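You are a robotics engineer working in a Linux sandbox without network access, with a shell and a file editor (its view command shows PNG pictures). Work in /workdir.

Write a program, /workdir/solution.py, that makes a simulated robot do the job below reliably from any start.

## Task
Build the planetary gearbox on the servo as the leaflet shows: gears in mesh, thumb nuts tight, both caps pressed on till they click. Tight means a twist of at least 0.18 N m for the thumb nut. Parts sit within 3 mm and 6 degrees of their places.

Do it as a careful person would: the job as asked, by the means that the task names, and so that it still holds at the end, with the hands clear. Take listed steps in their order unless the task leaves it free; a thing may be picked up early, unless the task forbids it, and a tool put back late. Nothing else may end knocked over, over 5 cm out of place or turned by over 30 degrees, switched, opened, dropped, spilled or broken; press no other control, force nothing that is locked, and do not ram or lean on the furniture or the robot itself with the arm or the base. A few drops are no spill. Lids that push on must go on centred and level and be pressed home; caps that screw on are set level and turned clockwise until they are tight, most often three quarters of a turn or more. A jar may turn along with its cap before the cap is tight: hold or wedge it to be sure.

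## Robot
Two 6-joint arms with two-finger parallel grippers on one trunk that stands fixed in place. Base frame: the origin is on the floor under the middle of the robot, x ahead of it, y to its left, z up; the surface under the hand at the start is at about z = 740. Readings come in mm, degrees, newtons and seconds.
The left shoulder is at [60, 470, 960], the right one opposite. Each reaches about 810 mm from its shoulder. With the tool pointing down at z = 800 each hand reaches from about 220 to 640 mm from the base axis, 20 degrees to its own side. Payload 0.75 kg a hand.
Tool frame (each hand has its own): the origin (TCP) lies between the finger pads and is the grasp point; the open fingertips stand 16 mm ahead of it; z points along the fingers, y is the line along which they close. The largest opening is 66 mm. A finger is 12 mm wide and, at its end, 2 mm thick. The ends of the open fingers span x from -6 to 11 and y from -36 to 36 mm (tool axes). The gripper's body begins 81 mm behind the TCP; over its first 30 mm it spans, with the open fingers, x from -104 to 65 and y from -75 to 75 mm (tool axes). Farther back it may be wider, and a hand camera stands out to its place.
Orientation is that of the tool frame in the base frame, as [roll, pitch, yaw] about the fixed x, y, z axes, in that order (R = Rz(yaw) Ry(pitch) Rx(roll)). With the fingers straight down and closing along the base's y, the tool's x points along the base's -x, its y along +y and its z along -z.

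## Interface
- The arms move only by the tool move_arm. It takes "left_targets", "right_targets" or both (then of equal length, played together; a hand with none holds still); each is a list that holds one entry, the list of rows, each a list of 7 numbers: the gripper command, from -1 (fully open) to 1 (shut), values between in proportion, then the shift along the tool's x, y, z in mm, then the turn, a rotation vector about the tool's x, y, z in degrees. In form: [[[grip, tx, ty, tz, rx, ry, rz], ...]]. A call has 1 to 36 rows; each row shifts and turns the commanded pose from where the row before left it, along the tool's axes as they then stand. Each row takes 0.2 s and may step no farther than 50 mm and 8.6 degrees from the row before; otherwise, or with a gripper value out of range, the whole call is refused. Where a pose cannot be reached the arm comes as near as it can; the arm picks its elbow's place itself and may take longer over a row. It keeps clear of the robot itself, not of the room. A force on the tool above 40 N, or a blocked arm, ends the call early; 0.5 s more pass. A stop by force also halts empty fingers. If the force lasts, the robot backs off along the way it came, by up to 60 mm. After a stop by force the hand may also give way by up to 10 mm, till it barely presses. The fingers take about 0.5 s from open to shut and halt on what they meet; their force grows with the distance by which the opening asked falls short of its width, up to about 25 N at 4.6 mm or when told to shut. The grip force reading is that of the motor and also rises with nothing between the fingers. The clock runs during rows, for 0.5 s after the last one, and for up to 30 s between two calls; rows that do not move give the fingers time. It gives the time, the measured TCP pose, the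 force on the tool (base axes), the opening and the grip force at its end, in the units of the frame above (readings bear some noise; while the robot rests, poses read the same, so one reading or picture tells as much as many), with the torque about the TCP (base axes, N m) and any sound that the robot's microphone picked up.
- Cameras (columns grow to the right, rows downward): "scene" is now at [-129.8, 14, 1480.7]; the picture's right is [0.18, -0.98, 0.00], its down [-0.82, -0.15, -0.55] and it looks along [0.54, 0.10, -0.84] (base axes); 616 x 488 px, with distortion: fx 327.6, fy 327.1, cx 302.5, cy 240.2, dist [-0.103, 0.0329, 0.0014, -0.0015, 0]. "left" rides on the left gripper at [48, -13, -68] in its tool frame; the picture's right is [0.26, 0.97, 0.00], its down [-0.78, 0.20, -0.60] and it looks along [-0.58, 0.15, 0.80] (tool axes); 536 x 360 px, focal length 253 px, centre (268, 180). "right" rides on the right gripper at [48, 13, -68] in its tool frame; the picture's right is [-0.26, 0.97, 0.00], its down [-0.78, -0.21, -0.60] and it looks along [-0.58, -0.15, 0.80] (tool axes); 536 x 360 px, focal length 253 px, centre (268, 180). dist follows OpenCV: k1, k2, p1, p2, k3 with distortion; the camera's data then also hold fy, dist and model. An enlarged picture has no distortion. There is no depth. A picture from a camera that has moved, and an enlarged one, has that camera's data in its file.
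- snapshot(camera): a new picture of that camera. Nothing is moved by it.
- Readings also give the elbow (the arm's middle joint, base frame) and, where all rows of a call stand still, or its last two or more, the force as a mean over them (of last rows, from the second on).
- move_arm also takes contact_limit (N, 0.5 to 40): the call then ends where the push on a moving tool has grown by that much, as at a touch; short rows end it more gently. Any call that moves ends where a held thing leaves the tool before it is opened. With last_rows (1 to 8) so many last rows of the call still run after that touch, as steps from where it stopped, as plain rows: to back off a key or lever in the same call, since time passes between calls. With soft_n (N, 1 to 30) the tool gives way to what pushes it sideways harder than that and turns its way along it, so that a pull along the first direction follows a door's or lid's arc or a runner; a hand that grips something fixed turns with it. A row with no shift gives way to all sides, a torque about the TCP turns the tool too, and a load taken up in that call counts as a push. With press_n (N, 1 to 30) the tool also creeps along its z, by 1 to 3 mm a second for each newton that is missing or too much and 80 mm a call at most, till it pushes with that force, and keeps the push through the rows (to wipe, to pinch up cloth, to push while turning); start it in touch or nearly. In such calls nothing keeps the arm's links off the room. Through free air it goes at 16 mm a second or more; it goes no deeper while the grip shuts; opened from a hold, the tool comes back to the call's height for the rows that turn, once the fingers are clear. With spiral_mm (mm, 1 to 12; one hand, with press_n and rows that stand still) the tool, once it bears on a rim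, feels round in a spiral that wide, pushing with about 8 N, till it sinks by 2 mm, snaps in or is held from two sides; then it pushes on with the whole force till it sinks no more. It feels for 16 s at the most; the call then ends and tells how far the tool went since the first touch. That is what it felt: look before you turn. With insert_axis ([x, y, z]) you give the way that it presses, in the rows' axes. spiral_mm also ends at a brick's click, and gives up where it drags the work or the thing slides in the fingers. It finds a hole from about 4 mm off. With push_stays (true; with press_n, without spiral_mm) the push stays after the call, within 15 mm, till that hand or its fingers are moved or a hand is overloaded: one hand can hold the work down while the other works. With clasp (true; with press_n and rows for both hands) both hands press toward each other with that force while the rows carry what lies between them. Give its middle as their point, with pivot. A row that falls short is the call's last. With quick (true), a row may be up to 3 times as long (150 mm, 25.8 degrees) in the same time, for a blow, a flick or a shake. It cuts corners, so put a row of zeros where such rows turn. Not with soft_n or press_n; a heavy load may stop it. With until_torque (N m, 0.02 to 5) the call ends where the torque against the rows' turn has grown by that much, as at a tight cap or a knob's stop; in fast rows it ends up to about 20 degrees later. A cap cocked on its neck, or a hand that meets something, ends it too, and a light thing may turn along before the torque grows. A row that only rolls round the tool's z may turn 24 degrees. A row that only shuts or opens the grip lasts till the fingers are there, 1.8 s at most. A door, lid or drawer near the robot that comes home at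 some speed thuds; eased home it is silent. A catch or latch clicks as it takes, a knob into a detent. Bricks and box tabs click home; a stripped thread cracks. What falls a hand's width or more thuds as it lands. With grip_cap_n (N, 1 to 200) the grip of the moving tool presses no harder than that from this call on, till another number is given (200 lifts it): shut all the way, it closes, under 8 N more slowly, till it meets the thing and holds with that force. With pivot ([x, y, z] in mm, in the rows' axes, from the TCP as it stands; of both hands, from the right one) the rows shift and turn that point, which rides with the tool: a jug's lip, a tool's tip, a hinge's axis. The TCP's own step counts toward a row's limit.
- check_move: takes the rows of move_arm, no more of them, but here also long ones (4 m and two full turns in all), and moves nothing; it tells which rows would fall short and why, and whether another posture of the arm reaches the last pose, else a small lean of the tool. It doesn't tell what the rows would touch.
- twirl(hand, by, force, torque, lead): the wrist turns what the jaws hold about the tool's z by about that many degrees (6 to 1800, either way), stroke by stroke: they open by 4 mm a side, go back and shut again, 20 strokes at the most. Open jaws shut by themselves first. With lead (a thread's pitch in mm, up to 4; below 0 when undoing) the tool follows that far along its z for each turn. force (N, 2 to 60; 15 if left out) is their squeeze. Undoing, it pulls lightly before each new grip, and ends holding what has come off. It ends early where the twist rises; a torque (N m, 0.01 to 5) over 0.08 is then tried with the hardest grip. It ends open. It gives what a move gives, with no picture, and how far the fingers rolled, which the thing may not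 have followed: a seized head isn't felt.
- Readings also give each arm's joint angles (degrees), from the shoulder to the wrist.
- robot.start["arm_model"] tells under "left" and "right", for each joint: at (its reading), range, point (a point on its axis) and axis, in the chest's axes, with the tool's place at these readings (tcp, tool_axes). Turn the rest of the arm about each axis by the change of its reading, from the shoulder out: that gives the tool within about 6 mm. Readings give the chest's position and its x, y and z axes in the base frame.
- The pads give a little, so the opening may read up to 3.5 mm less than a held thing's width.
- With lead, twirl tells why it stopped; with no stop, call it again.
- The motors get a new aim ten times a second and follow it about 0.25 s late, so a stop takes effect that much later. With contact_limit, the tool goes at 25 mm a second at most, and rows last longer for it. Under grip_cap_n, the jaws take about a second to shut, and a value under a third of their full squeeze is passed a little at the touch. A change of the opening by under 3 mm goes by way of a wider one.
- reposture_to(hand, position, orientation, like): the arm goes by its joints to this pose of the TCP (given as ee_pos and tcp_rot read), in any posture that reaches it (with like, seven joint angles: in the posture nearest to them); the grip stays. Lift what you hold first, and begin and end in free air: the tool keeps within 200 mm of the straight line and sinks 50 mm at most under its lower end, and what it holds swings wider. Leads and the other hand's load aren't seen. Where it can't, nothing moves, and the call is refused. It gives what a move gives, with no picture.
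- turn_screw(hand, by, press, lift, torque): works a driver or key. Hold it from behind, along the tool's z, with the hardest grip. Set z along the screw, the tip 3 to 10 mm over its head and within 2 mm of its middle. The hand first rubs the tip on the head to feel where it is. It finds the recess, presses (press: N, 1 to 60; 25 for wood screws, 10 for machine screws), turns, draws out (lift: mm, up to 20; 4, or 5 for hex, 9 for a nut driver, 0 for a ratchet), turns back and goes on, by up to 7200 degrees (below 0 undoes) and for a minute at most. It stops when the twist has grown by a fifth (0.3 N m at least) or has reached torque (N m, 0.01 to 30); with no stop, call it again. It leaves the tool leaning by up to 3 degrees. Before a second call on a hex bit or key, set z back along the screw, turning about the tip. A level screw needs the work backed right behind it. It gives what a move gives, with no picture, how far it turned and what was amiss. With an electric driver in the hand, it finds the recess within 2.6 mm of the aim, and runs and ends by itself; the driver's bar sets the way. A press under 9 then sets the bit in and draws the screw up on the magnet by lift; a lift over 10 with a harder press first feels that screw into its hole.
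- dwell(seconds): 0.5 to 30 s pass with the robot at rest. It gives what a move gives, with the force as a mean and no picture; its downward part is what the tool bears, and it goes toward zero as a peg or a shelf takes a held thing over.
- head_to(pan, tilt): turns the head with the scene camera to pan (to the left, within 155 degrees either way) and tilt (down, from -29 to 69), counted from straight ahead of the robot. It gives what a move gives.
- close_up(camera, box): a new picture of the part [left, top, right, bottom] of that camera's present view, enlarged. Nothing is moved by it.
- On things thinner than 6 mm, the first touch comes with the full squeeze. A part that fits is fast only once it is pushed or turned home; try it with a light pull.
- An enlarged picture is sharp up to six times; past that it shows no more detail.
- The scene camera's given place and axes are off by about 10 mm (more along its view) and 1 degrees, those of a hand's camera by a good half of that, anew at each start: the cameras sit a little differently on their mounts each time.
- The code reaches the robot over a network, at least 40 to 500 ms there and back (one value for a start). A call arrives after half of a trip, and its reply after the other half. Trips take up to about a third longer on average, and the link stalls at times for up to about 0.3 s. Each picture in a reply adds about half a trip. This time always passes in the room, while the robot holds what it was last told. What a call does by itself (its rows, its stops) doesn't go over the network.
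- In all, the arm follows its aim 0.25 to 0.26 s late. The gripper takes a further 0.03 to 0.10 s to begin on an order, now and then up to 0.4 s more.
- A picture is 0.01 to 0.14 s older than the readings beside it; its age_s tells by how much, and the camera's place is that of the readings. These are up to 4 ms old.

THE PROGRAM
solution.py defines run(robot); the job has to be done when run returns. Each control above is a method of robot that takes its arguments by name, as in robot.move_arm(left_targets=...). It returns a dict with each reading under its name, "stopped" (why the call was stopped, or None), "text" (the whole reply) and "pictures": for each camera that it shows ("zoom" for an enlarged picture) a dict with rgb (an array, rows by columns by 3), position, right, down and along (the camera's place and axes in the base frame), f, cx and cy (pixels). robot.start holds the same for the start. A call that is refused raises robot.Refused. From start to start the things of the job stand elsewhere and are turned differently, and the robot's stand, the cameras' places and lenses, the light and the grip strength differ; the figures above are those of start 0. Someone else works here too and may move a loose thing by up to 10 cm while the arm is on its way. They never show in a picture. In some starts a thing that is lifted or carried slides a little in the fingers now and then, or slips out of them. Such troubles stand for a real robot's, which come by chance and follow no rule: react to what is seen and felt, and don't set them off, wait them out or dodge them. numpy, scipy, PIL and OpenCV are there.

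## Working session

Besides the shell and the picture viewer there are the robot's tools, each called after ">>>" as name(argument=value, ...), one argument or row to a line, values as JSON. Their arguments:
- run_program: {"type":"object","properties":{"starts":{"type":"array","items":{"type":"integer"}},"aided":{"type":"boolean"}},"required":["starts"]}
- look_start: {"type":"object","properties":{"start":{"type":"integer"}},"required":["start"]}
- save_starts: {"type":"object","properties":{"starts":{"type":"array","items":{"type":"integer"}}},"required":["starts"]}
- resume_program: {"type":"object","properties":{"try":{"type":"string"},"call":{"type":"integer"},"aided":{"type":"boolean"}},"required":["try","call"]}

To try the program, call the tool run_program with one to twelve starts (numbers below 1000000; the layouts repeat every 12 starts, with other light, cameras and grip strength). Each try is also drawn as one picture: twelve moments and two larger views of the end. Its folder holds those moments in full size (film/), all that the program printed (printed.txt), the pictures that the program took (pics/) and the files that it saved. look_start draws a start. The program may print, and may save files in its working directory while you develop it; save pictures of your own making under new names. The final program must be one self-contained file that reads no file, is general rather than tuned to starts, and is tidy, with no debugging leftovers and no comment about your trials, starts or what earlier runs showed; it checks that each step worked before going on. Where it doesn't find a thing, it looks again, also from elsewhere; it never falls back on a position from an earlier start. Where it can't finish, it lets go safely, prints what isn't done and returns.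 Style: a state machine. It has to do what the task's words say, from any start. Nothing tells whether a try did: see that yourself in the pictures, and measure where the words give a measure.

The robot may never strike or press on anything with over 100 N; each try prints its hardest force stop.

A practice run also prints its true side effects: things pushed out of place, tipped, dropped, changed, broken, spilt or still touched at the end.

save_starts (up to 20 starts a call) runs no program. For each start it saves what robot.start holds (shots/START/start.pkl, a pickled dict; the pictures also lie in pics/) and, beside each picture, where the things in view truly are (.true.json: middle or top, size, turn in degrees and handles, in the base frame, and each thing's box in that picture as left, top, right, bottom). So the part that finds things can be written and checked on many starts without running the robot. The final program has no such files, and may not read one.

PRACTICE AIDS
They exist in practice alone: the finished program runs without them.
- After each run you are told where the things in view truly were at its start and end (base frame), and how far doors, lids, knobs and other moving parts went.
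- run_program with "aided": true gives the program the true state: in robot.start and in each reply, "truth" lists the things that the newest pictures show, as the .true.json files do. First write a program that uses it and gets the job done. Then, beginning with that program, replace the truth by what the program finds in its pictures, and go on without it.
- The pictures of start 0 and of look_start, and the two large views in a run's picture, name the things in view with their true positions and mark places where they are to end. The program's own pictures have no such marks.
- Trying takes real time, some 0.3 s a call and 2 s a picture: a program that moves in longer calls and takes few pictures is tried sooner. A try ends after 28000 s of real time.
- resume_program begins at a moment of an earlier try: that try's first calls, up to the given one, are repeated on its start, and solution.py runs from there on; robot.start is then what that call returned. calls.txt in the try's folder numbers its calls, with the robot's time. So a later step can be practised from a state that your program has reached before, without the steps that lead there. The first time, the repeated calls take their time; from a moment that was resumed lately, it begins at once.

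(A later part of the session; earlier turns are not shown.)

```bash
cd /workdir/dev; cat src/85_fit.py src/90_job.py
```

```text
# ---------------------------------------------------------------- working on the servo

class Seat:
    """Where a part belongs in the servo's frame, and the height of its foot at which it meets what it goes on."""

    def __init__(self, kind, radius, angle, height, entry):
        self.kind, self.radius, self.angle, self.height, self.entry = kind, radius, angle, height, entry

    def point(self, height=None):
        return np.r_[polar(self.radius, self.angle), self.height if height is None else height]


NUT_PITCH, ROLL_RANGE = 1.0, 160.0
TIGHT, IDLE_TWIST = 0.18, 0.03    # N m: what a nut must bear, and what the wrist reads when it turns freely
PINS, STUDS = (0, 120, 240), (60, 180, 300)
SEATS = ([Seat(RING, 0, 0, PLATE_TOP, CARRIER_TOP)]
         + [Seat(BUSH, PIN_CIRCLE, angle, CARRIER_TOP, PIN_TOP) for angle in PINS]
         + [Seat(PLANET, PIN_CIRCLE, angle, 49.5, PIN_TOP) for angle in PINS]
         + [Seat(SUN, 0, 0, 49.3, SHAFT_TOP), Seat(MAGNET, 0, 0, 80.5, SHAFT_TOP)]
         + [Seat(SLEEVE, STUD_CIRCLE, angle, PLATE_TOP, STUD_TOP) for angle in STUDS]
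         + [Seat(COVER, 0, 0, 74.0, STUD_TOP)]
         + [Seat(NUT, STUD_CIRCLE, angle, 78.5, STUD_TOP) for angle in STUDS]
         + [Seat(ENCODER, 0, 0, 84.0, 95.4)])


class Fitter(Cell):
    """The steps that move the servo and put parts on it."""

    def stud_reach(self, centre):
        """How far the left arm must reach for the farthest stud, with the servo at a place."""
        return max(self.left.distance(centre + self.servo[:3, :3] @ np.r_[polar(STUD_CIRCLE, angle), 0]) for angle in STUDS)

    def lane(self, goal):
        """The discs (centre, radius) that must be free of parts for the servo to slide to a goal and be worked on."""
        return [(point, SERVO_RADIUS - 4) for point in np.linspace(self.servo[:3, 3], goal, 5)] + [(goal, SERVO_RADIUS + 18)]

    def in_the_way(self, discs):
        return [part for part in self.parts if any(part.apart(centre) < radius + max(part.kind.radius, 14) for centre, radius in discs)]

    def working_place(self):
        """A place on the board, with few parts in the way, where the left hand reaches all studs from straight above."""
        foot = self.servo[:3, 3]
        goals = [foot + np.r_[polar(length, angle), 0] for length in range(10, 200, 4) for angle in range(0, 360, 5)]
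        goals = [goal for goal in goals if self.bench.inland(goal) > 58 and 560 < self.stud_reach(goal) < 572]
        if not goals:
            raise Trouble("the servo has no place within reach")
        return min(goals, key=lambda goal: norm(goal - foot) + sum(15 + part.kind.radius for part in self.in_the_way(self.lane(goal))))

    def brace_board(self, arm):
        """Presses the board down with the shut fingers, so that it stays where it is."""
        space, points = self.space(), hand_points(0)
        spots = place(self.bench.board, [(x, y, 12) for x in range(-320, 321, 20) for y in range(-320, 321, 20)])
        poses = [arm.stance(spot, tilt) for spot in spots[self.bench.inland(spots) > 20] for tilt in (0, 15)]
        pose = min((pose for pose in poses if arm.reaches(raised(pose, HOVER), 6)),
                   key=lambda pose: 0.05 * arm.distance(pose[:3, 3]) - min(space.gap_to_things(place(pose, points)), 30))
        arm.grip = 1
        self.travel(arm, raised(pose, 20))
        arm.move(raised(pose, -5), step=4)
        log("brace", pose[:3, 3], arm.tool[:3, 3], arm.force)  #D

    def shift_servo(self, goal, height, waist):
        """Slides the servo over the board to a new place, by a post in its middle."""
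        arm, helper = self.left, self.right
        arm.grip = 1 - 2 * (waist + 16) / OPEN_WIDTH
        tilt = 15 if max(arm.distance(goal), arm.distance(self.servo[:3, 3])) > 555 else 0
        self.travel(arm, backed(arm.stance(place(self.servo, (0, 0, height)), tilt), 50))
        self.see_servo(arm, (0, 0, height))
        self.brace_board(helper)
        grip = arm.stance(place(self.servo, (0, 0, height)), tilt)
        arm.move(backed(grip, 32))
        arm.settle(backed(grip, 32), 2, 2, 2)
        arm.move(grip, step=8)
        arm.jaws(0)
        start, run = arm.tool, np.r_[goal[:2] - self.servo[:2, 3], 0]
        run *= 1 + 5 / norm(run)
        arm.follow([arm.solve(frame(run * share + (0, 0, 4)) @ start) for share in np.linspace(0, 1, int(norm(run) / 4) + 2)[1:]], still=2)
        moved = arm.tool[:3, 3] - start[:3, 3]
        log("shifted", run, moved, arm.force, truth("servo"), truth("ring"))  #D
        arm.move(frame(moved) @ start)
        self.servo = frame(moved * (1, 1, 0)) @ self.servo
        arm.jaws(waist + 16)
        arm.move(backed(arm.tool, 50), step=15)
        helper.move(raised(helper.tool, 40), step=15)
        self.see_servo(arm, (0, 0, height), 8)

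    def tool_at(self, arm, seat, yaw, height):
        """The tool's pose that holds the part's foot at a height over its seat, with the camera on the side `yaw`."""
        load = arm.held
        spin = yaw - bearing(inv(load.pose)[:3, 0])
        spin = 120 * round(spin / 120) if load.kind is COVER else spin
        return self.servo @ frame(seat.point(height), rot("z", spin)) @ inv(load.pose)

    def best_yaw(self, arm, seat):
        """The side on which the camera sees the seat well and the fingers pass between the posts."""
        def cost(yaw):
            pose = self.tool_at(arm, seat, yaw, seat.entry + 12)
            if seat.kind is RING:
                fault = abs(abs(wrap(bearing((inv(self.servo) @ pose)[:3, 3]), 120)) - 37)
            elif seat.kind is NUT:
                fault = 0.05 * abs(wrap(yaw - seat.angle)) + 0.2 * max(0, 80 - arm.solve(pose)[5])
            else:
                fault = 0.2 * abs(wrap(yaw - seat.angle - 180 * (seat.kind is not SLEEVE)) if seat.radius else wrap(yaw, 60))
            return fault + awkwardness(arm, pose)
        return min(range(-180, 180, 5), key=cost)

    def foot(self, arm):
        """Where the held part's foot is, in the servo's frame."""
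        return (inv(self.servo) @ arm.tool @ arm.held.pose)[:3, 3]

    def line_up(self, arm, seat):
        """Brings the held part just over its post. Returns the side of the camera."""
        yaw = self.best_yaw(arm, seat)
        clear = max(seat.entry, SHAFT_TOP if seat.kind is RING else 0)
        self.travel(arm, self.tool_at(arm, seat, yaw, clear + 16))
        self.see_load(arm)
        self.see_servo(arm, seat.point(seat.entry))
        for height in sorted({clear + 4, seat.entry + 4}, reverse=True):
            over = self.tool_at(arm, seat, yaw, height)
            arm.move(over, step=5, ease=2)
            arm.settle(over, 0.8 if height == seat.entry + 4 else 2, 1.8)
        return yaw

    def lower(self, arm, seat, yaw, height, stir=0.0, twist=0.0):
        """Lowers the held part toward a height, then stirs it by so many mm and twists it by so many degrees."""
        start = self.foot(arm)[2]
        poses = [self.tool_at(arm, seat, yaw, z) for z in np.linspace(start, height, int(abs(start - height) / 2) + 2)[1:]]
        for angle in range(30, 721, 30) if stir else ():
            swell = min(angle, 720 - angle, 180) / 180
            poses.append(frame((*polar(stir * swell, angle), 0))
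                         @ self.tool_at(arm, seat, yaw + twist * np.sin(np.radians(angle / 2)), height))
        if not arm.follow([arm.solve(pose) for pose in poses], still=2):
            raise Trouble(f"the {seat.kind.name} met something hard")
        log("lower", seat.kind.name, height, stir, "foot", self.foot(arm) - seat.point(0), "lean", lean(arm.tool @ arm.held.pose), arm.force, arm.width)  #D

    def work_down(self, arm, seat, yaw):
        """Lowers the held part by light pushes, and wiggles it where it sticks, till it is down or will go no farther."""
        stuck = 0
        for _ in range(24):
            before = self.foot(arm)[2]
            if before < seat.height + (1.7 if stuck else 0.5) or arm.clicked or stuck > 3:
                return
            aim = max(before - (6 if stuck else 9), seat.height - 3.5)
            self.lower(arm, seat, yaw, aim, 1.2 * stuck, 8 * stuck * (seat.kind in (PLANET, SUN)))
            stuck = stuck + 1 if self.foot(arm)[2] > aim + 2.5 and (not stuck or self.foot(arm)[2] > before - 2) else 0

    def let_go(self, arm, width):
        arm.jaws(width + 8)
        arm.held = None
        arm.move(arm.within_reach(raised(arm.tool, 40)), step=10)

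    def retake(self, arm, seat, height):
        """Grips a part that has stayed at a height on its post, with the hand turned as it is."""
        part = Part(seat.kind, self.servo @ frame(seat.point(height)))
        grasp = Grasp(arm, part, bearing((arm.tool[:3, :3] @ FINGERS_DOWN)[:, 0]), 0)
        arm.jaws(grasp.opening)
        self.close_on(grasp)

    def press_cap(self, arm, seat, height):
        """Pushes a cap home with the shut fingertips, ever harder till it clicks."""
        touch = arm.stance(place(self.servo, seat.point(height + seat.kind.height)) + FINGERTIP) @ frame((-3, 0, 0))
        arm.grip = 1
        self.travel(arm, raised(touch, 22))
        arm.move(raised(touch, 4), step=6)
        arm.settle(raised(touch, 4), 1.2, 2)
        arm.move(raised(touch, -2), step=2)
        for newtons in range(8, 33, 6):
            if not arm.press(newtons) or arm.clicked:
                break
            log("press", newtons, arm.force, gap(touch, arm.tool))  #D
        arm.relax()
        arm.move(arm.within_reach(raised(touch, 34)), step=10)

    def regrip_nut(self, arm, seat, height, roll):
        """Lets go of the nut on its stud, rolls the hand back to a joint angle and grips it anew, centred by a look."""
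        arm.relax()
        arm.jaws(NUT.waist + 10)
        arm.held = None
        arm.roll(arm.joints[5] - roll)
        prior = self.servo @ frame(seat.point(height))
        view = arm.look(place(prior, (0, 0, 7)), 35)
        fit = search(view, NUT.shape, [inv(view.eye) @ prior], doubt([4, 4, 0.6, 0.3, 0.3, 1]), 6)[0]
        shot("nut", view, [(NUT.shape, fit.pose)])  #D
        nut = (view.eye @ fit.pose)[:3, 3]
        log("nut", height, fit.score, nut - prior[:3, 3], truth("servo"), [t for t in truth("nut") if norm(np.subtract(t[1], nut)) < 25])  #D
        if fit.score < 0.4:
            raise Trouble("the thumb nut does not show on its stud")
        self.servo = frame((nut - prior[:3, 3]) * (1, 1, 0)) @ self.servo
        level = rot("z", bearing((arm.tool[:3, :3] @ FINGERS_DOWN)[:, 0])) @ FINGERS_DOWN
        arm.settle(frame(nut + FINGERTIP + (0, 0, 4), level) @ frame((-0.4, 0, 0)), 1.0, 1.3, 4)
        arm.jaws(0)
        if abs(arm.width - NUT.waist) > 5:
            raise Trouble("the fingers missed the thumb nut")

    def run_down(self, arm, seat, height):
        """Turns the gripped nut down its stud, stroke by stroke. Tells whether it met its seat."""
        for _ in range(11):
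            start = arm.joints[5]
            free = arm.roll(start + ROLL_RANGE, 24 if height > seat.height + 1.4 else 10, until_torque=0.12)
            log("stroke", free, start - arm.joints[5], arm.twist, arm.force, arm.width)  #D
            height = max(height - NUT_PITCH * (start - arm.joints[5]) / 360, seat.height)
            if not free and height < seat.height + 1.5:
                return True
            self.regrip_nut(arm, seat, height, ROLL_RANGE)
        return False

    def tighten(self, arm, seat):
        """Twists the seated nut with the hardest grip till the fingers slip. Returns the twist that it bore."""
        twists = []
        for roll in (20, 100, -60, 60):
            self.regrip_nut(arm, seat, seat.height, roll)
            readings = []
            for _ in range(3):
                arm.roll(11, 3)
                readings.append(-arm.twist - IDLE_TWIST)
            twists.append(np.median(readings))
            log("tighten", np.array(readings), arm.force, arm.width)  #D
            if len(twists) > 1 and max(twists) > TIGHT:
                break
        arm.relax()
        return max(twists)

    def see_seated(self, arm, seat):
        """How far over its seat the part shows on its post, or None where it does not show there."""
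        self.see_servo(arm, seat.point())
        kind = seat.kind
        view = arm.look(place(self.servo, seat.point(seat.height + kind.height / 2)), kind.radius + 20)
        solids = [(x - seat.point()[0], y - seat.point()[1], radius, bottom, top)
                  for x, y, radius, bottom, top in servo_shape(self.mounted).solids]
        found = []
        for height in np.arange(seat.height - 1.5, seat.entry + 2, 1.5):
            shape = Shape(kind.bodies, kind.blockers + [(x, y, r, low - height, high - height) for x, y, r, low, high in solids],
                          kind.shape.spacing)
            prior = inv(view.eye) @ self.servo @ frame(seat.point(height))
            found.append((refine([(view, shape)], prior, prior, doubt([0.4, 0.4, 1.5, 0.7, 0.7, 0.5]), (3, 2, 1.5, 1)), shape))
        fit, shape = max(found, key=lambda option: option[0].evidence)
        offset = (inv(self.servo) @ view.eye @ fit.pose)[:3, 3] - seat.point()
        shot("seated", view, [(shape, fit.pose)], kind=kind.name, servo=self.servo)  #D
        log("seated", kind.name, fit.score, fit.evidence, likeness(view, kind, fit.pose), offset, lean(view.eye @ fit.pose))  #D
        return offset[2] if fit.score > 0.45 else None
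# ---------------------------------------------------------------- the job

class Job(Fitter):
    """The state machine. Each state is a method `on_<name>` that returns the name of the next one."""

    def __init__(self, robot):
        super().__init__(robot)
        self.todo = list(SEATS)
        self.faults = []
        self.home = self.goal = self.grasp = self.after_pick = self.yaw = self.height = None
        self.setbacks = self.retries = self.picks = self.twist = 0

    def run(self, state="calibrate"):
        while state != "end":
            checkpoint(self, state)  #D
            try:
                state = getattr(self, "on_" + state)()
            except Rethink as news:
                log("rethink", news)  #D
                state = "decide"
            except (Trouble, self.robot.Refused) as trouble:
                log("TROUBLE", trouble)  #D
                self.setbacks += 1
                if state == "give_up":
                    break
                state = "recover" if self.setbacks < 7 else "give_up"
                if state == "give_up":
                    self.faults.append(str(trouble))
        for fault in self.faults + [f"a {seat.kind.name} is not fitted" for seat in self.todo]:
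            print("Not done:", fault)

    @property
    def seat(self):
        return self.todo[0]

    def on_calibrate(self):
        self.calibrate()
        self.home = self.servo[:3, 3]
        return "survey"

    def on_survey(self):
        self.survey()
        return "decide"

    def on_decide(self):
        if not self.todo:
            return "finish"
        kind = self.seat.kind
        self.goal = self.servo_goal()
        self.reserved = [] if self.goal is None else self.lane(self.goal)
        for arm in self.arms:
            if arm.held:
                ready = arm is self.left and arm.held.kind is kind and arm.held.pose[2, 2] < -0.96
                return "line_up" if ready and self.goal is None and self.setbacks % 3 else "land"
        if self.goal is not None:
            blockers = self.in_the_way(self.reserved)
            return self.ferry(blockers[0]) if blockers else "shift"
        parts = sorted((part for part in self.parts if part.kind is kind), key=lambda part: -part.score)
        parts = parts[:sum(seat.kind is kind for seat in self.todo)]
        if not parts:
            return "search"
        direct = [grasp for part in parts for grasp in grasps(self.left, part, self.space(part), [0])[:1]]
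        if direct and min(grasp.cost for grasp in direct) < 25:
            self.grasp, self.after_pick = min(direct, key=lambda grasp: grasp.cost - 10 * grasp.part.score), "line_up"
            return "pick"
        spots, rooms = self.spots(parts[0])
        if rooms.min(axis=0).max() < 16:
            spot = spots[np.argmin((rooms < 20).sum(axis=0) + 0.002 * norm(spots - parts[0].middle, axis=1))]
            self.reserved = [(spot, kind.radius + 20)]
            return self.ferry([part for part in self.in_the_way(self.reserved) if part is not parts[0]][0])
        return self.ferry(parts[0])

    def servo_goal(self):
        """Where the servo has to be slid before the next seat is filled, or None. For the last one it goes back home."""
        foot = self.servo[:3, 3]
        if self.seat.kind is not ENCODER:
            return self.working_place() if self.stud_reach(foot) > 586 else None
        inward = np.r_[(self.left.shoulder - self.home)[:2], 0] / self.left.distance(self.home)
        goal = self.home + inward * max(0, self.left.distance(self.home) - 572)
        return goal if norm((goal - foot)[:2]) > 14 else None

    def ferry(self, part):
        plan = self.plan_ferry(part)
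        if not plan:
            raise Trouble(f"the {part.kind.name} cannot be brought within reach")
        self.grasp, self.after_pick = plan[1], "land"
        return "pick"

    def on_search(self):
        self.survey()
        if not any(part.kind is self.seat.kind for part in self.parts) and not self.sweep(self.seat.kind):
            raise Trouble(f"no {self.seat.kind.name} is to be seen")
        return "decide"

    def on_shift(self):
        covered = any(kind is COVER for kind, _ in self.mounted)
        self.shift_servo(self.goal, *((98, COVER.waist) if covered else (80, 8)))
        return "survey"

    def on_pick(self):
        log("grasp", self.grasp.arm.side, self.grasp.part.kind.name, self.grasp.part.middle, self.grasp.yaw, self.grasp.tilt, self.grasp.cost, self.after_pick)  #D
        self.picks += 1
        if self.picks > 30:
            raise Trouble(f"the {self.grasp.part.kind.name} cannot be taken in a useful way")
        self.pick(self.grasp)
        return self.after_pick

    def on_land(self):
        self.put_down(self.left if self.left.held else self.right)
        return "decide"

    def on_line_up(self):
        self.left.clicked = False
        self.yaw = self.line_up(self.left, self.seat)
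        return "start_nut" if self.seat.kind is NUT else "lower"

    def on_lower(self):
        arm, seat = self.left, self.seat
        self.work_down(arm, seat, self.yaw)
        if self.foot(arm)[2] > seat.entry - 4:
            raise Trouble(f"the {seat.kind.name} does not go on")
        self.let_go(arm, seat.kind.waist)
        return "check"

    def on_start_nut(self):
        arm, seat = self.left, self.seat
        self.lower(arm, seat, self.yaw, seat.entry - 3)
        self.lower(arm, seat, self.yaw, seat.entry - 3, 1.2)
        self.height = seat.entry - 1.5
        return "screw"

    def on_screw(self):
        arm, seat = self.left, self.seat
        self.twist = self.tighten(arm, seat) if self.run_down(arm, seat, self.height) else 0
        self.let_go(arm, NUT.waist)
        return "check"

    def on_check(self):
        arm, seat = self.left, self.seat
        rise = self.see_seated(arm, seat)
        log(truth("servo"), truth(seat.kind.name))  #D
        if rise is None:
            raise Trouble(f"the {seat.kind.name} is not on its post")
        self.height = seat.height + rise
        capped = seat.kind in (MAGNET, ENCODER)
        if rise > 2 and not (capped and arm.clicked) or capped and not arm.clicked or seat.kind is NUT and self.twist < TIGHT:
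            self.retries += 1
            if self.retries < 4:
                return "press" if capped and rise < 7 else "retake"
            self.faults.append(f"a {seat.kind.name} may not be home")
        self.mounted.append((seat.kind, seat.point()))
        self.todo.pop(0)
        self.setbacks = self.retries = self.picks = 0
        return "decide"

    def on_retake(self):
        self.retake(self.left, self.seat, self.height)
        return "screw" if self.seat.kind is NUT else "lower"

    def on_press(self):
        self.press_cap(self.left, self.seat, self.height)
        return "check"

    def on_recover(self):
        """Gets both hands clear, keeping hold of a part that is still in the fingers."""
        if self.bench is None:
            return "calibrate"
        for arm in self.arms:
            self.withdraw(arm)
        return "survey"

    def on_finish(self):
        for arm in self.arms:
            self.park(arm)
        return "end"

    def on_give_up(self):
        for arm in self.arms if self.bench else ():
            self.withdraw(arm)
            if arm.held:
                self.put_down(arm)
            self.park(arm)
        return "end"


def run(robot):
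    Job(robot).run()
```

```bash
cd /workdir/dev; cat debug.py build.py exp/r.py lg.sh dm.py sub.py; ls /workdir/runs
```

```text
import time as _time, pickle as _pickle, traceback as _tb, os as _os
np.set_printoptions(precision=2, suppress=True, linewidth=220)
_D = dict(t=0.0, n=0, log=None, pics=[], truth=None, k=0)
def log(*a):
    s = '%4d %6.1f ' % (_D['n'], _D['t']) + ' '.join(('%.2f' % x) if isinstance(x, (float, np.floating)) else str(x) for x in a)
    if _D['log'] is None: print(s)
    else: _D['log'].write(s + '\n'); _D['log'].flush()
def overlay(view, items, sc=1):
    im = cv2.resize(np.ascontiguousarray(view.rgb[:, :, ::-1]), None, fx=sc, fy=sc, interpolation=cv2.INTER_CUBIC)
    for k, (shape, pose) in enumerate(items):
        px = view.trace(shape, pose)[1]
        for u in ((px[view.usable(px)] + .5) * sc - .5).round().astype(int):
            im[u[1], u[0]] = [(255, 0, 255), (0, 255, 0), (255, 255, 0)][k % 3]
    return im
def shot(tag, view, items=(), **extra):
    if _D['log'] is None: return
    _os.makedirs('dbg', exist_ok=True); _D['k'] += 1
    name = 'dbg/%04d_%s' % (_D['n'], tag.replace(' ', '_'))
    im = overlay(view, items); cv2.putText(im, name[4:], (4, 14), 0, .5, (0, 255, 255), 1); cv2.imwrite(name + '.jpg', im, [1, 92])
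    _pickle.dump(dict(png=cv2.imencode('.png', view.rgb)[1], f=view.f, centre=view.centre, free=np.packbits(view.free), eye=getattr(view, 'eye', None), poses=[p for s, p in items], **extra), open(name + '.pkl', 'wb'))
class _Spy:
    def __init__(s, r): s._r = r; s.start = r.start; s.Refused = r.Refused; _D['truth'] = r.start.get('truth'); s._f = open('replies.txt', 'w')
    def __getattr__(s, name):
        def call(**k):
            _D['n'] += 1
            try: r = getattr(s._r, name)(**k)
            except s._r.Refused as e:
                log('REFUSED', name, e); _D['n'] -= 1; raise
            _D['t'] = r.get('time_s', _D['t'])
            if r.get('truth'): _D['truth'] = r['truth']
            odd = [l for l in r['text'].splitlines() if not l.startswith(('stops so far', 'time_s', 'left_', 'right_', 'chest', 'head pan', 'left joints', 'right joints', 'taken')) and 'it has an f' not in l]
            if odd: log('  >>', name, ' | '.join(odd))
            s._f.write('%d %s %s\n%s\n' % (_D['n'], name, {a: (np.round(b, 2).tolist() if 'targets' in a else b) for a, b in k.items()}, r['text'])); s._f.flush()
            return r
        return call
class _P(_pickle.Pickler):
    def persistent_id(s, o):
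        if isinstance(o, _Spy): return '_robot'
        if isinstance(o, Seat): return SEATS.index(o)
        if isinstance(o, (type, Kind)):
            for k, v in globals().items():
                if v is o and (isinstance(o, Kind) or o.__module__ == Kind.__module__): return k
class _U(_pickle.Unpickler):
    def persistent_load(s, k): return SEATS[k] if isinstance(k, int) else _D.get('robot') if k == '_robot' else globals()[k]
def checkpoint(job, tag):
    if _D['log'] is None: return
    _os.makedirs('ck', exist_ok=True); log('==', tag)
    if _os.path.exists('ck/%d.pkl' % _D['n']): return
    _P(open('ck/%d.pkl' % _D['n'], 'wb')).dump((job, tag, _D['n']))
def restore(robot=None, path=None):
    _D['robot'] = robot
    job, tag, _D['n'] = _U(open(path or open('/workdir/dev/resume.txt').read().strip(), 'rb')).load()
    return job, tag
def truth(name=''):
    return [(t['name'][:9], t['centre'], t['tilt'], t['yaw']) for t in _D['truth'] or [] if name in t['name']]
def wrap_run(inner):
    def outer(robot):
        _D['log'] = open('log.txt', 'w'); t0 = _time.time(); c0 = _time.process_time()
        try: inner(_Spy(robot))
        except Exception:
            log(_tb.format_exc()); print(_tb.format_exc()[-700:])
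        log('real %.0f s, cpu %.0f s' % (_time.time() - t0, _time.process_time() - c0))
    return outer
import sys,glob,re
mode=sys.argv[1] if len(sys.argv)>1 else 'debug'
out=[]
for f in sorted(glob.glob('/workdir/dev/src/*.py')):
    out.append(open(f).read().strip('\n'))
s='\n\n\n'.join(out)+'\n'
if mode=='final':
    s=''.join(l for l in s.splitlines(True) if not l.rstrip().endswith('#D'))
else:
    s+='\n\n'+open('/workdir/dev/debug.py').read()
    if mode=='exp': s+='\n\n'+open(f'/workdir/dev/exp/{sys.argv[2]}.py').read()
    s+='\nrun=wrap_run(run)\n' if mode!='lib' else ''
compile(s,'solution.py','exec')
open('/workdir/dev/lib.py' if mode=='lib' else '/workdir/solution.py','w').write(s)
print(mode,len(s.splitlines()),'lines')
def run(robot):
    c,tag=restore(robot); c.troubles=0; c.run('decide' if tag=='pick' else tag)
#!/bin/bash
# lg.sh RUN [from call] [extra pattern to drop]
awk -v a=${2:-0} '$1+0>=a || $1!~/^[0-9]+$/' /workdir/runs/$1/log.txt | grep -v "settle\|==${3:+\\|$3}" | cut -c1-${W:-190}
import sys,glob
from mont import *
fs=[f for a in sys.argv[3:] for f in sorted(glob.glob('/workdir/runs/'+a))]; print(len(fs))
mont([cv2.imread(f) for f in fs[:30]],int(sys.argv[1]),scale=float(sys.argv[2]))
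def sub(f,a,b,n=1):
    f='/workdir/dev/src/'+[x for x in __import__('os').listdir('/workdir/dev/src') if x.startswith(f)][0]
    s=open(f).read(); assert s.count(a)>=1,(f,a); assert n==0 or s.count(a)==1,('many',f,a); open(f,'w').write(s.replace(a,b))
def cut(f,a,b,new):
    """replace from the start of a up to (not including) b; b=None -> end"""
    f='/workdir/dev/src/'+[x for x in __import__('os').listdir('/workdir/dev/src') if x.startswith(f)][0]
    s=open(f).read(); i=s.index(a); j=len(s) if b is None else s.index(b,i+1); open(f,'w').write(s[:i]+new+s[j:])
002_start0
003_start0
004_start0
004_start5
004_start9
005_start0
005_start5
005_start9
006_start0
006_start1
006_start10
006_start11
006_start2
006_start3
006_start4
006_start5
006_start6
006_start7
006_start8
006_start9
007_start0
007_start3
008_start0
009_start0
010_start0
011_start0
012_start0
013_start0
014_start0
015_start0
016_start0
017_start0
018_start0
019_start0
020_start0
021_start12
021_start13
021_start15
021_start20
```

View /workdir/start0/pics/000_scene.png

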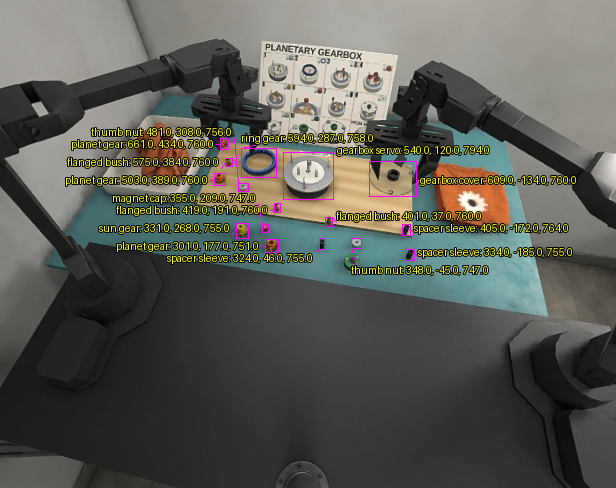

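```bash
cd /workdir/dev; grep -n "== line_up\|== start_nut\|== screw\|TROUBLE" /workdir/runs/021_start12/log.txt | tail -30; ls /workdir/runs/021_start12; ls /workdir/runs/021_start13
```

```text
50:  98  159.7 == line_up
68: 116  186.7 == line_up
89: 137  217.6 == line_up
126: 177  291.7 == line_up
149: 200  328.1 == line_up
172: 223  361.8 == line_up
193: 244  400.4 == line_up
214: 265  436.7 == line_up
237: 288  475.6 == line_up
268: 321  518.4 == line_up
302: 361  590.0 == line_up
339: 404  662.4 == line_up
363: 429  709.1 TROUBLE the right arm was stopped on its way
390: 468  770.6 == line_up
416: 494  806.9 == line_up
422: 501  819.8 == start_nut
425: 503  827.7 == screw
477: 582  954.5 == line_up
487: 590  964.3 == start_nut
492: 592  972.7 == screw
655: 699 1147.0 == line_up
674: 710 1162.9 == start_nut
679: 712 1170.8 == screw
686: 717 1179.9 TROUBLE the thumb nut does not show on its stud
719: 742 1215.9 TROUBLE the left arm cannot get there
739: 762 1247.4 TROUBLE the left arm cannot get there
756: 778 1271.5 TROUBLE the left arm cannot get there
772: 793 1295.0 TROUBLE the left arm cannot get there
834: 831 1353.2 TROUBLE the fingers missed the thumb nut
843: 837 1360.2 TROUBLE the left arm was stopped on its way
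calls.txt
ck
dbg
film
film.png
log.txt
pics
printed.txt
replies.txt
solution.py
calls.txt
ck
dbg
film
film.png
log.txt
pics
printed.txt
replies.txt
solution.py
```

```bash
cd /workdir/dev; W=220 ./lg.sh 021_start12 490 | head -150
```

```text
 493  804.5 gripped 24.60 33.10 [ 0.4   0.19 -0.83  0.18 -0.07 -0.18]
 497  815.0 load 0.71 0.69 shift [ 1.22 -0.01  0.66 -0.03  0.73 -0.  ] pose [-0.01 -0.   -1.    0.96 -0.   22.  ]
 498  815.0 servo 0.53 0.56 shift [ 0.76 -1.04  1.11  0.75  0.15 -0.49]
 502  821.6 lower thumb nut 83.00 0.00 foot [ 0.15  0.26 82.82] lean 0.25 [0.7 0.1 5.8] 24.20
 503  827.7 lower thumb nut 83.00 1.20 foot [ 0.51  0.08 82.99] lean 0.12 [ 3.1 -2.2  0.3] 24.20
 504  831.1 stroke True 322.21 -0.05 [ 3.6 -1.1 -6.1] 24.20
 508  836.6 nut 83.60 0.68 [-0.06  0.64 -1.33] [('gearbox s', [477.0, 172.0, 794.0], 0, -90.0)] [('thumb nut', [509.0, 227.0, 839.0], 0, -53.0)]
 511  843.3 stroke True 319.54 -0.02 [ 3.6 -1.7  0.3] 25.00
 515  848.9 nut 82.72 0.71 [-0.19  0.88 -1.34] [('gearbox s', [477.0, 172.0, 794.0], 0, -89.0)] [('thumb nut', [508.0, 228.0, 838.0], 0, -13.0)]
 517  853.8 stroke True 319.58 -0.01 [ 0.7 -0.2 -0.4] 24.70
 521  859.4 nut 81.83 0.71 [-0.74  0.24 -1.32] [('gearbox s', [477.0, 172.0, 794.0], 0, -89.0)] [('thumb nut', [508.0, 228.0, 837.0], 0, 28.0)]
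 523  865.8 stroke True 319.39 0.01 [ 0.9 -0.7  0.6] 24.20
 527  871.3 nut 80.94 0.71 [-0.3   0.95 -1.42] [('gearbox s', [477.0, 173.0, 794.0], 0, -89.0)] [('thumb nut', [508.0, 229.0, 836.0], 0, 69.0)]
 530  877.2 stroke True 319.26 -0.03 [-0.1 -0.1  1.5] 24.80
 534  882.7 nut 80.06 0.72 [ 0.03  0.16 -1.2 ] [('gearbox s', [477.0, 173.0, 794.0], 0, -89.0)] [('thumb nut', [508.0, 229.0, 836.0], 0, 109.0)]
 537  888.6 stroke True 319.46 -0.03 [-0.9 -0.4 -0.3] 24.60
 541  894.1 nut 79.17 0.70 [-1.72  1.75 -1.16] [('gearbox s', [477.0, 174.0, 794.0], 0, -88.0)] [('thumb nut', [507.0, 231.0, 835.0], 0, 150.0)]
 546  908.7   >> move_arm stopped in row 33 (left hand): the torque grew by the amount asked; the commanded pose is now the measured one
 546  908.7 stroke False 306.54 0.15 [ 2.5 -1.  -0.6] 24.10
 550  913.0 nut 78.50 0.63 [-0.36  1.   -1.48] [('gearbox s', [477.0, 175.0, 794.0], 0, -87.0)] [('thumb nut', [506.0, 232.0, 834.0], 0, -156.0)]
 558  922.8 tighten [0.21 0.08 0.27] [-1.9  0.3  0.2] 23.90
 562  926.7 nut 78.50 0.70 [ 0.1  -0.25 -1.28] [('gearbox s', [477.0, 175.0, 794.0], 0, -87.0)] [('thumb nut', [506.0, 232.0, 834.0], 0, -171.0)]
 567  933.5 tighten [0.25 0.25 0.4 ] [-4.9  1.9  1.3] 24.00
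 571  937.3 servo 0.44 0.36 shift [ 1.12 -0.39 -1.08  1.13 -0.44  1.93]
 572  937.3 seated thumb nut 0.67 110.74 0.90 [-0.81  1.06 -0.84] 0.38
 572  937.3 [('gearbox s', [477.0, 175.0, 794.0], 0, -87.0)] [('thumb nut', [481.0, 309.0, 756.0], 0, 139.0), ('thumb nut', [507.0, 232.0, 834.0], 0, -178.0)]
 572  937.3 grasp left thumb nut [478.82 314.89 753.05] -5.35 0 0.62 line_up
 575  944.3 inspect thumb nut 0.73 moved [-0.44 -0.17  1.94] lean 0.20 z 1.72
 581  952.3 gripped 24.50 33.50 [ 0.5  -0.41 -0.55 -0.2  -0.06  0.07]
 585  959.2 load 0.70 0.69 shift [ 0.15 -0.11  0.63  0.05  0.56  0.03] pose [-0.01  0.   -1.   -0.24 -0.12 21.69]
 586  959.2 servo 0.51 0.41 shift [ 0.34  1.47 -0.94 -0.78 -0.34  0.25]
 588  962.2   >> move_arm stops so far: 1, the hardest at 40 N | stopped in row 2 (left hand): the force on the tool passed its limit at 40 N (the readings are from after the stop); the commanded pose is now the measured
 589  963.2   >> move_arm stops so far: 1, the hardest at 40 N
 590  964.3   >> move_arm stops so far: 1, the hardest at 40 N
 591  966.3   >> move_arm stops so far: 1, the hardest at 40 N
 591  966.3 lower thumb nut 83.00 0.00 foot [ 1.59 -0.55 87.17] lean 0.23 [-0.9  0.6  7.5] 24.00
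 592  972.7   >> move_arm stops so far: 1, the hardest at 40 N
 592  972.7 lower thumb nut 83.00 1.20 foot [ 0.49  0.28 88.32] lean 0.08 [ 3.5 -3.  -1.5] 24.00
 593  975.7   >> move_arm stops so far: 1, the hardest at 40 N
 593  975.7 stroke True 241.42 0.01 [ 2.7 -1.4 -0.6] 24.00
 594  976.5   >> move_arm stops so far: 1, the hardest at 40 N
 595  978.2   >> move_arm stops so far: 1, the hardest at 40 N
 596  981.6   >> move_arm stops so far: 1, the hardest at 40 N
 597  981.6 nut 83.83 0.65 [-0.56 -0.97  1.38] [('gearbox s', [477.0, 176.0, 794.0], 0, -87.0)] [('thumb nut', [413.0, 173.0, 840.0], 0, -58.0)]
 598  982.9   >> move_arm stops so far: 1, the hardest at 40 N
 599  983.9   >> move_arm stops so far: 1, the hardest at 40 N
 600  985.1   >> move_arm stops so far: 1, the hardest at 40 N
 601  988.8   >> move_arm stops so far: 1, the hardest at 40 N
 601  988.8 stroke True 318.73 -0.00 [ 0.1 -0.2  5.2] 24.70
 602  989.6   >> move_arm stops so far: 1, the hardest at 40 N
 603  990.6   >> move_arm stops so far: 1, the hardest at 40 N
 604  994.3   >> move_arm stops so far: 1, the hardest at 40 N
 605  994.3 nut 82.94 0.67 [-0.26  0.45  1.61] [('gearbox s', [477.0, 176.0, 794.0], 0, -88.0)] [('thumb nut', [413.0, 173.0, 839.0], 0, -17.0)]
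 606  995.7   >> move_arm stops so far: 1, the hardest at 40 N
 607  996.9   >> move_arm stops so far: 1, the hardest at 40 N
 608 1000.3   >> move_arm stops so far: 1, the hardest at 40 N
 608 1000.3 stroke True 319.57 -0.02 [-0.9 -0.5  2.3] 24.30
 609 1001.1   >> move_arm stops so far: 1, the hardest at 40 N
 610 1002.4   >> move_arm stops so far: 1, the hardest at 40 N
 611 1005.9   >> move_arm stops so far: 1, the hardest at 40 N
 612 1005.9 nut 82.06 0.66 [0.31 0.02 1.41] [('gearbox s', [477.0, 176.0, 794.0], 0, -88.0)] [('thumb nut', [413.0, 173.0, 838.0], 0, 25.0)]
 613 1007.2   >> move_arm stops so far: 1, the hardest at 40 N
 614 1008.4   >> move_arm stops so far: 1, the hardest at 40 N
 615 1012.0   >> move_arm stops so far: 1, the hardest at 40 N
 615 1012.0 stroke True 319.66 -0.01 [-1.8 -0.8  4.4] 24.60
 616 1012.9   >> move_arm stops so far: 1, the hardest at 40 N
 617 1013.9   >> move_arm stops so far: 1, the hardest at 40 N
 618 1017.3   >> move_arm stops so far: 1, the hardest at 40 N
 619 1017.3 nut 81.17 0.66 [-0.4   0.35  1.37] [('gearbox s', [477.0, 176.0, 794.0], 0, -88.0)] [('thumb nut', [413.0, 174.0, 837.0], 0, 66.0)]
 620 1018.6   >> move_arm stops so far: 1, the hardest at 40 N
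 621 1019.6   >> move_arm stops so far: 1, the hardest at 40 N
 622 1020.8   >> move_arm stops so far: 1, the hardest at 40 N
 623 1024.2   >> move_arm stops so far: 1, the hardest at 40 N
 623 1024.2 stroke True 319.58 0.01 [-0.1  0.9  8.7] 24.80
 624 1025.1   >> move_arm stops so far: 1, the hardest at 40 N
 625 1026.1   >> move_arm stops so far: 1, the hardest at 40 N
 626 1029.5   >> move_arm stops so far: 1, the hardest at 40 N
 627 1029.5 nut 80.28 0.66 [-0.29  0.66  1.58] [('gearbox s', [476.0, 176.0, 794.0], 0, -88.0)] [('thumb nut', [412.0, 174.0, 836.0], 0, 107.0)]
 628 1030.8   >> move_arm stops so far: 1, the hardest at 40 N
 629 1032.4   >> move_arm stops so far: 1, the hardest at 40 N
 630 1036.0   >> move_arm stops so far: 1, the hardest at 40 N
 630 1036.0 stroke True 319.43 -0.02 [-4.1  3.9 10.1] 24.30
 631 1036.8   >> move_arm stops so far: 1, the hardest at 40 N
 632 1038.2   >> move_arm stops so far: 1, the hardest at 40 N
 633 1041.6   >> move_arm stops so far: 1, the hardest at 40 N
 634 1041.6 nut 79.39 0.65 [-1.19  1.45  1.58] [('gearbox s', [475.0, 176.0, 794.0], 0, -90.0)] [('thumb nut', [411.0, 176.0, 835.0], 0, 147.0)]
 635 1042.9   >> move_arm stops so far: 1, the hardest at 40 N
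 636 1043.9   >> move_arm stops so far: 1, the hardest at 40 N
 637 1045.0   >> move_arm stops so far: 1, the hardest at 40 N
 638 1046.2   >> move_arm stops so far: 1, the hardest at 40 N
 639 1047.5   >> move_arm stops so far: 1, the hardest at 40 N
 640 1054.5   >> move_arm stops so far: 1, the hardest at 40 N
 640 1054.5 stroke True 319.02 -0.05 [ 1.  -1.7 -0.6] 24.30
 641 1055.3   >> move_arm stops so far: 1, the hardest at 40 N
 642 1056.6   >> move_arm stops so far: 1, the hardest at 40 N
 643 1060.0   >> move_arm stops so far: 1, the hardest at 40 N
 644 1060.0 nut 78.51 0.65 [ 1.34 -1.05  1.38] [('gearbox s', [477.0, 175.0, 794.0], 0, -90.0)] [('thumb nut', [413.0, 175.0, 835.0], 0, -173.0)]
 645 1061.3   >> move_arm stops so far: 1, the hardest at 40 N
 646 1062.5   >> move_arm stops so far: 1, the hardest at 40 N
 647 1069.6   >> move_arm stops so far: 1, the hardest at 40 N | stopped in row 28 (left hand): the torque grew by the amount asked; the commanded pose is now the measured one
 647 1069.6 stroke False 261.53 0.14 [ 0.2 -0.7  0.3] 24.10
 648 1070.5   >> move_arm stops so far: 1, the hardest at 40 N
 649 1071.7   >> move_arm stops so far: 1, the hardest at 40 N
 650 1073.5   >> move_arm stops so far: 1, the hardest at 40 N
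 651 1073.5 nut 78.50 0.71 [0.04 0.26 0.73] [('gearbox s', [476.0, 175.0, 794.0], 0, -90.0)] [('thumb nut', [412.0, 175.0, 834.0], 0, -69.0)]
 652 1075.0   >> move_arm stops so far: 1, the hardest at 40 N
 653 1076.4   >> move_arm stops so far: 1, the hardest at 40 N
 654 1077.8   >> move_arm stops so far: 1, the hardest at 40 N
 655 1079.2   >> move_arm stops so far: 1, the hardest at 40 N
 655 1079.2 tighten [0.13 0.27 0.37] [-1.6  0.5 -0.7] 24.20
 656 1080.1   >> move_arm stops so far: 1, the hardest at 40 N
 657 1081.1   >> move_arm stops so far: 1, the hardest at 40 N
 658 1082.7   >> move_arm stops so far: 1, the hardest at 40 N
 659 1082.7 nut 78.50 0.68 [-0.12 -0.21  0.74] [('gearbox s', [476.0, 175.0, 794.0], 0, -90.0)] [('thumb nut', [412.0, 175.0, 834.0], 0, -92.0)]
 660 1084.0   >> move_arm stops so far: 1, the hardest at 40 N
 661 1085.2   >> move_arm stops so far: 1, the hardest at 40 N
 662 1086.6   >> move_arm stops so far: 1, the hardest at 40 N
 663 1088.0   >> move_arm stops so far: 1, the hardest at 40 N
 664 1089.5   >> move_arm stops so far: 1, the hardest at 40 N
 664 1089.5 tighten [0.15 0.3  0.42] [-2.8  1.6  6.2] 24.50
 665 1090.3   >> move_arm stops so far: 1, the hardest at 40 N
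 666 1091.3   >> move_arm stops so far: 1, the hardest at 40 N
 667 1093.1   >> move_arm stops so far: 1, the hardest at 40 N
 668 1093.1 servo 0.47 0.63 shift [ 0.08 -1.25  0.16  0.79 -0.34 -1.24]
 669 1093.1 seated thumb nut 0.69 118.57 0.38 [-0.74  1.3   0.43] 0.54
 669 1093.1 [('gearbox s', [477.0, 175.0, 794.0], 0, -90.0)] [('thumb nut', [413.0, 175.0, 834.0], 0, -97.0), ('thumb nut', [508.0, 231.0, 834.0], 0, 180.0)]
 669 1093.1 grasp right thumb nut [442.08 -94.15 753.12] 44.52 0 0.06 land
 670 1096.7   >> reposture_to stops so far: 1, the hardest at 40 N
 671 1100.6   >> move_arm stops so far: 1, the hardest at 40 N
 672 1101.4   >> reposture_to stops so far: 1, the hardest at 40 N
 673 1105.4   >> move_arm stops so far: 1, the hardest at 40 N
 674 1105.4 inspect thumb nut 0.71 moved [ 3.82 -2.06  0.22] lean 0.69 z 0.07
 675 1107.1   >> move_arm stops so far: 1, the hardest at 40 N
 676 1108.7   >> move_arm stops so far: 1, the hardest at 40 N
 677 1109.9   >> move_arm stops so far: 1, the hardest at 40 N
 677 1109.9 gripped 24.00 32.70 [ 0.42  0.61  0.72 -0.04 -0.06 -0.17]
 678 1112.2   >> move_arm stops so far: 1, the hardest at 40 N
 678 1112.2 landing 3.22 [362.    -0.   737.28] [56.12 55.67 58.02  1.21 67.74 -2.5 ]
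 679 1113.3   >> reposture_to stops so far: 1, the hardest at 40 N
 680 1116.2   >> move_arm stops so far: 1, the hardest at 40 N
 681 1116.2 load 0.72 0.66 shift [ 0.47 -0.02 -0.4   0.32  0.48 -0.  ] pose [-0.01  0.01 -1.    0.13 -0.06 19.39]
 682 1117.8   >> move_arm stops so far: 1, the hardest at 40 N
 683 1119.4   >> move_arm stops so far: 1, the hardest at 40 N
 683 1119.4 put down [ 0.02 -0.16 -0.96  0.08  0.01 -0.06] [-1.8 -4.1  7.8]
 684 1121.5   >> move_arm stops so far: 1, the hardest at 40 N
 685 1123.5   >> move_arm stops so far: 1, the hardest at 40 N
 685 1123.5 grasp left thumb nut [362.15  -0.12 744.28] -57.29 0 0.22 line_up
 686 1124.4   >> reposture_to stops so far: 1, the hardest at 40 N
 687 1128.5   >> move_arm stops so far: 1, the hardest at 40 N
 688 1129.3   >> reposture_to stops so far: 1, the hardest at 40 N
```

```bash
cd /workdir/dev; grep -n "start_nut" /workdir/runs/021_start20/log.txt /workdir/runs/021_start13/log.txt; grep -A7 "== start_nut" /workdir/runs/021_start20/log.txt | cut -c1-200;  grep -B4 -A8 "== start_nut" /workdir/runs/021_start13/log.txt | cut -c1-200
```

```text
/workdir/runs/021_start20/log.txt:445: 513  879.3 == start_nut
/workdir/runs/021_start20/log.txt:469: 548  938.1 == start_nut
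/workdir/runs/021_start20/log.txt:545: 657 1117.6 == start_nut
/workdir/runs/021_start13/log.txt:468: 539  989.2 == start_nut
/workdir/runs/021_start13/log.txt:540: 638 1163.8 == start_nut
/workdir/runs/021_start13/log.txt:606: 734 1335.5 == start_nut
 513  879.3 == start_nut
 514  881.2 lower thumb nut 83.00 0.00 foot [ 0.88  0.4  83.97] lean 0.10 [-0.6  0.7  3.3] 24.30
 515  887.2 lower thumb nut 83.00 1.20 foot [ 0.7   0.55 84.77] lean 0.22 [ 2.3 -1.  -0.9] 24.30
 515  887.2 == screw
 516  890.8 stroke True 324.99 0.03 [ 1.8 -1.1 -1.2] 24.30
 520  896.4 nut 83.60 0.20 [-2.18 -5.05 -0.56] [('gearbox s', [471.0, 168.0, 794.0], 0, -93.0)] []
 520  896.4 TROUBLE the thumb nut does not show on its stud
 520  896.4 == recover
--
 548  938.1 == start_nut
 549  940.0 lower thumb nut 83.00 0.00 foot [ 0.67  0.28 84.18] lean 0.17 [-0.7 -0.2  6.4] 25.00
 550  946.0 lower thumb nut 83.00 1.20 foot [ 0.52  0.36 84.21] lean 0.26 [ 4.7 -3.2 -3.2] 25.00
 550  946.0 == screw
 551  950.0 stroke True 324.13 0.01 [ 2.3 -0.6 -6. ] 25.00
 555  955.7 nut 83.60 0.74 [ 0.61  0.27 -0.  ] [('gearbox s', [471.0, 168.0, 794.0], 0, -93.0)] [('thumb nut', [506.0, 222.0, 839.0], 0, -67.0)]
 555  955.7    settle [-0.29 -1.11  3.  ] 0.20 [-0.2   0.1   0.43  0.19 -0.63 -0.27] [0 0 0 0 0 0]
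 556  957.0    settle [ 0.43 -0.7  -0.27] 0.40 [-0.15 -0.01 -0.03  0.26  0.25 -0.48] [-1  1  1  0 -1  0]
--
 657 1117.6 == start_nut
 658 1119.5 lower thumb nut 83.00 0.00 foot [-0.13 -0.45 84.25] lean 0.19 [-1.9  1.9 15.5] 24.40
 659 1125.6 lower thumb nut 83.00 1.20 foot [-0.24 -0.46 84.02] lean 0.18 [ 5.3 -3.8 -1.7] 24.50
 659 1125.6 == screw
 660 1128.4 stroke True 242.67 0.00 [ 3.5 -3.7 -2.3] 24.30
 664 1134.0 nut 83.83 0.70 [-0.78  0.53  0.21] [('gearbox s', [470.0, 171.0, 794.0], 0, -92.0)] []
 664 1134.0    settle [ 0.5  -0.96 -1.03] 0.35 [-0.2  -0.34  0.37  0.37 -0.16 -0.38] [0 0 0 0 0 0]
 665 1135.3    settle [-0.26  0.5  -0.31] 0.50 [-0.11  0.08 -0.21  0.34  0.16 -0.68] [-1 -1  1  0  0  0]
 536  982.5 servo 0.49 0.48 shift [-2.95  1.57  1.17 -0.41 -0.93  2.23]
 537  986.7    settle [ 0.23 -0.9   0.12] 0.46 [-0.03  0.2  -0.34 -0.12  0.56 -0.12] [ 1 -1  1 -1 -1  1]
 538  988.0    settle [-1.82  1.02 -4.21] 0.59 [ 0.01 -0.31 -0.29 -0.01  0.06 -0.21] [-1  1 -1 -1  1  1]
 539  989.2    settle [0.12 0.24 1.65] 0.20 [ 0.04  0.12  0.12 -0.03 -0.25 -0.14] [-1 -1 -1 -1  1  1]
 539  989.2 == start_nut
 540  991.4 lower thumb nut 83.00 0.00 foot [ 1.77 -0.05 83.48] lean 0.45 [ 1.4 -0.8  9.4] 24.40
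 541  997.6 lower thumb nut 83.00 1.20 foot [ 1.48 -0.02 83.31] lean 0.51 [ 3.5 -1.5  0.2] 24.40
 541  997.6 == screw
 542 1001.2 stroke True 325.86 -0.04 [ 2.  -1.3 -6.1] 24.30
 546 1007.3 nut 83.59 0.71 [ 2.49  3.12 -0.68] [('gearbox s', [474.0, 186.0, 794.0], 0, -92.0)] []
 546 1007.3    settle [ 2.71 -1.51 -3.03] 1.00 [ 0.14 -0.16 -0.34 -0.39  1.43  0.29] [0 0 0 0 0 0]
 547 1009.1    settle [-0.65 -0.05 -0.3 ] 0.58 [ 0.11 -0.15  0.21 -0.39 -0.38 -0.08] [ 0 -1 -1  0  1  0]
 549 1014.1 stroke True 319.31 -0.02 [-1.2 -0.5 -1.5] 24.20
--
 635 1158.1 servo 0.60 0.40 shift [-0.08  2.67 -0.09  0.02 -0.68 -1.94]
 636 1161.4    settle [ 1.67  1.31 -2.64] 0.29 [ 0.21 -0.49  0.26  0.12 -0.04  0.1 ] [ 1  1  1 -1 -1 -1]
 637 1162.6    settle [ 1.03  0.16 -0.11] 0.42 [ 0.03 -0.08  0.11  0.17  0.05  0.33] [ 1 -1  1 -1 -1 -1]
 638 1163.8    settle [0.83 0.26 0.09] 0.42 [ 0.02 -0.02  0.06  0.17  0.05  0.32] [ 1 -1  1 -1 -1 -1]
 638 1163.8 == start_nut
 639 1165.9 lower thumb nut 83.00 0.00 foot [-0.43 -0.96 85.04] lean 0.20 [-2.3  2.2 15.4] 24.50
 640 1172.3 lower thumb nut 83.00 1.20 foot [-0.81 -1.39 84.3 ] lean 0.51 [ 4.6 -5.1  1.4] 24.40
 640 1172.3 == screw
 641 1175.1 stroke True 237.81 -0.02 [ 4.9 -2.6 -4.6] 24.40
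 645 1181.7 nut 83.84 0.69 [-1.7   2.34  0.6 ] [('gearbox s', [472.0, 190.0, 794.0], 0, -92.0)] [('thumb nut', [408.0, 192.0, 839.0], 0, -177.0)]
 645 1181.7    settle [ 1.94 -0.81  1.27] 0.02 [ 0.07 -0.22  0.67  0.02 -0.46  0.06] [0 0 0 0 0 0]
 646 1183.5    settle [-0.17  0.61 -1.02] 0.25 [ 0.08 -0.07 -0.1  -0.09  0.07 -0.08] [ 1 -1  1  0 -1  0]
 648 1188.6 stroke True 318.89 -0.04 [0.  1.3 0.4] 24.80
--
 731 1331.8    settle [-1.06  2.12 -3.79] 0.33 [ 0.06  0.12 -0.97  0.13  0.61 -0.17] [ 1  1 -1 -1  1 -1]
 732 1333.0    settle [-2.07  0.34 -3.54] 0.65 [-0.14 -0.34 -0.06  0.1  -0.23 -0.02] [ 1  1 -1 -1  1 -1]
 733 1334.2    settle [1.73 2.89 1.31] 0.26 [ 0.27  0.09  0.09  0.19 -0.26  0.08] [-1 -1 -1 -1  1 -1]
 734 1335.5    settle [ 0.77  0.41 -1.8 ] 0.30 [-0.   -0.34  0.3   0.22 -0.1   0.11] [ 1  1 -1 -1  1 -1]
 734 1335.5 == start_nut
 735 1337.3 lower thumb nut 83.00 0.00 foot [ 0.18 -1.05 84.01] lean 0.36 [-0.1  0.5  9.2] 24.30
 736 1343.5 lower thumb nut 83.00 1.20 foot [-0.05 -1.09 83.87] lean 0.16 [ 4.3 -5.4 -1.6] 24.20
 736 1343.5 == screw
 737 1346.9 stroke True 311.03 -0.03 [ 4.8 -4.7 -3.3] 24.20
 741 1353.0 nut 83.64 0.67 [-0.37 -0.95 -0.88] [('gearbox s', [467.0, 193.0, 794.0], 0, -97.0)] [('thumb nut', [492.0, 134.0, 839.0], 0, -31.0)]
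 741 1353.0    settle [-1.18  0.68 -0.44] 0.62 [-0.16 -0.17  0.24  0.37 -0.57 -0.24] [0 0 0 0 0 0]
 742 1354.8    settle [-1.08  0.73 -0.79] 0.91 [-0.16  0.22 -0.57  0.4   0.28 -1.07] [ 0 -1  1  0 -1  0]
 743 1356.0    settle [-0.66  0.1  -0.26] 0.35 [-0.15  0.19 -0.42  0.31  0.29 -0.05] [ 0  1 -1  0 -1 -1]
```

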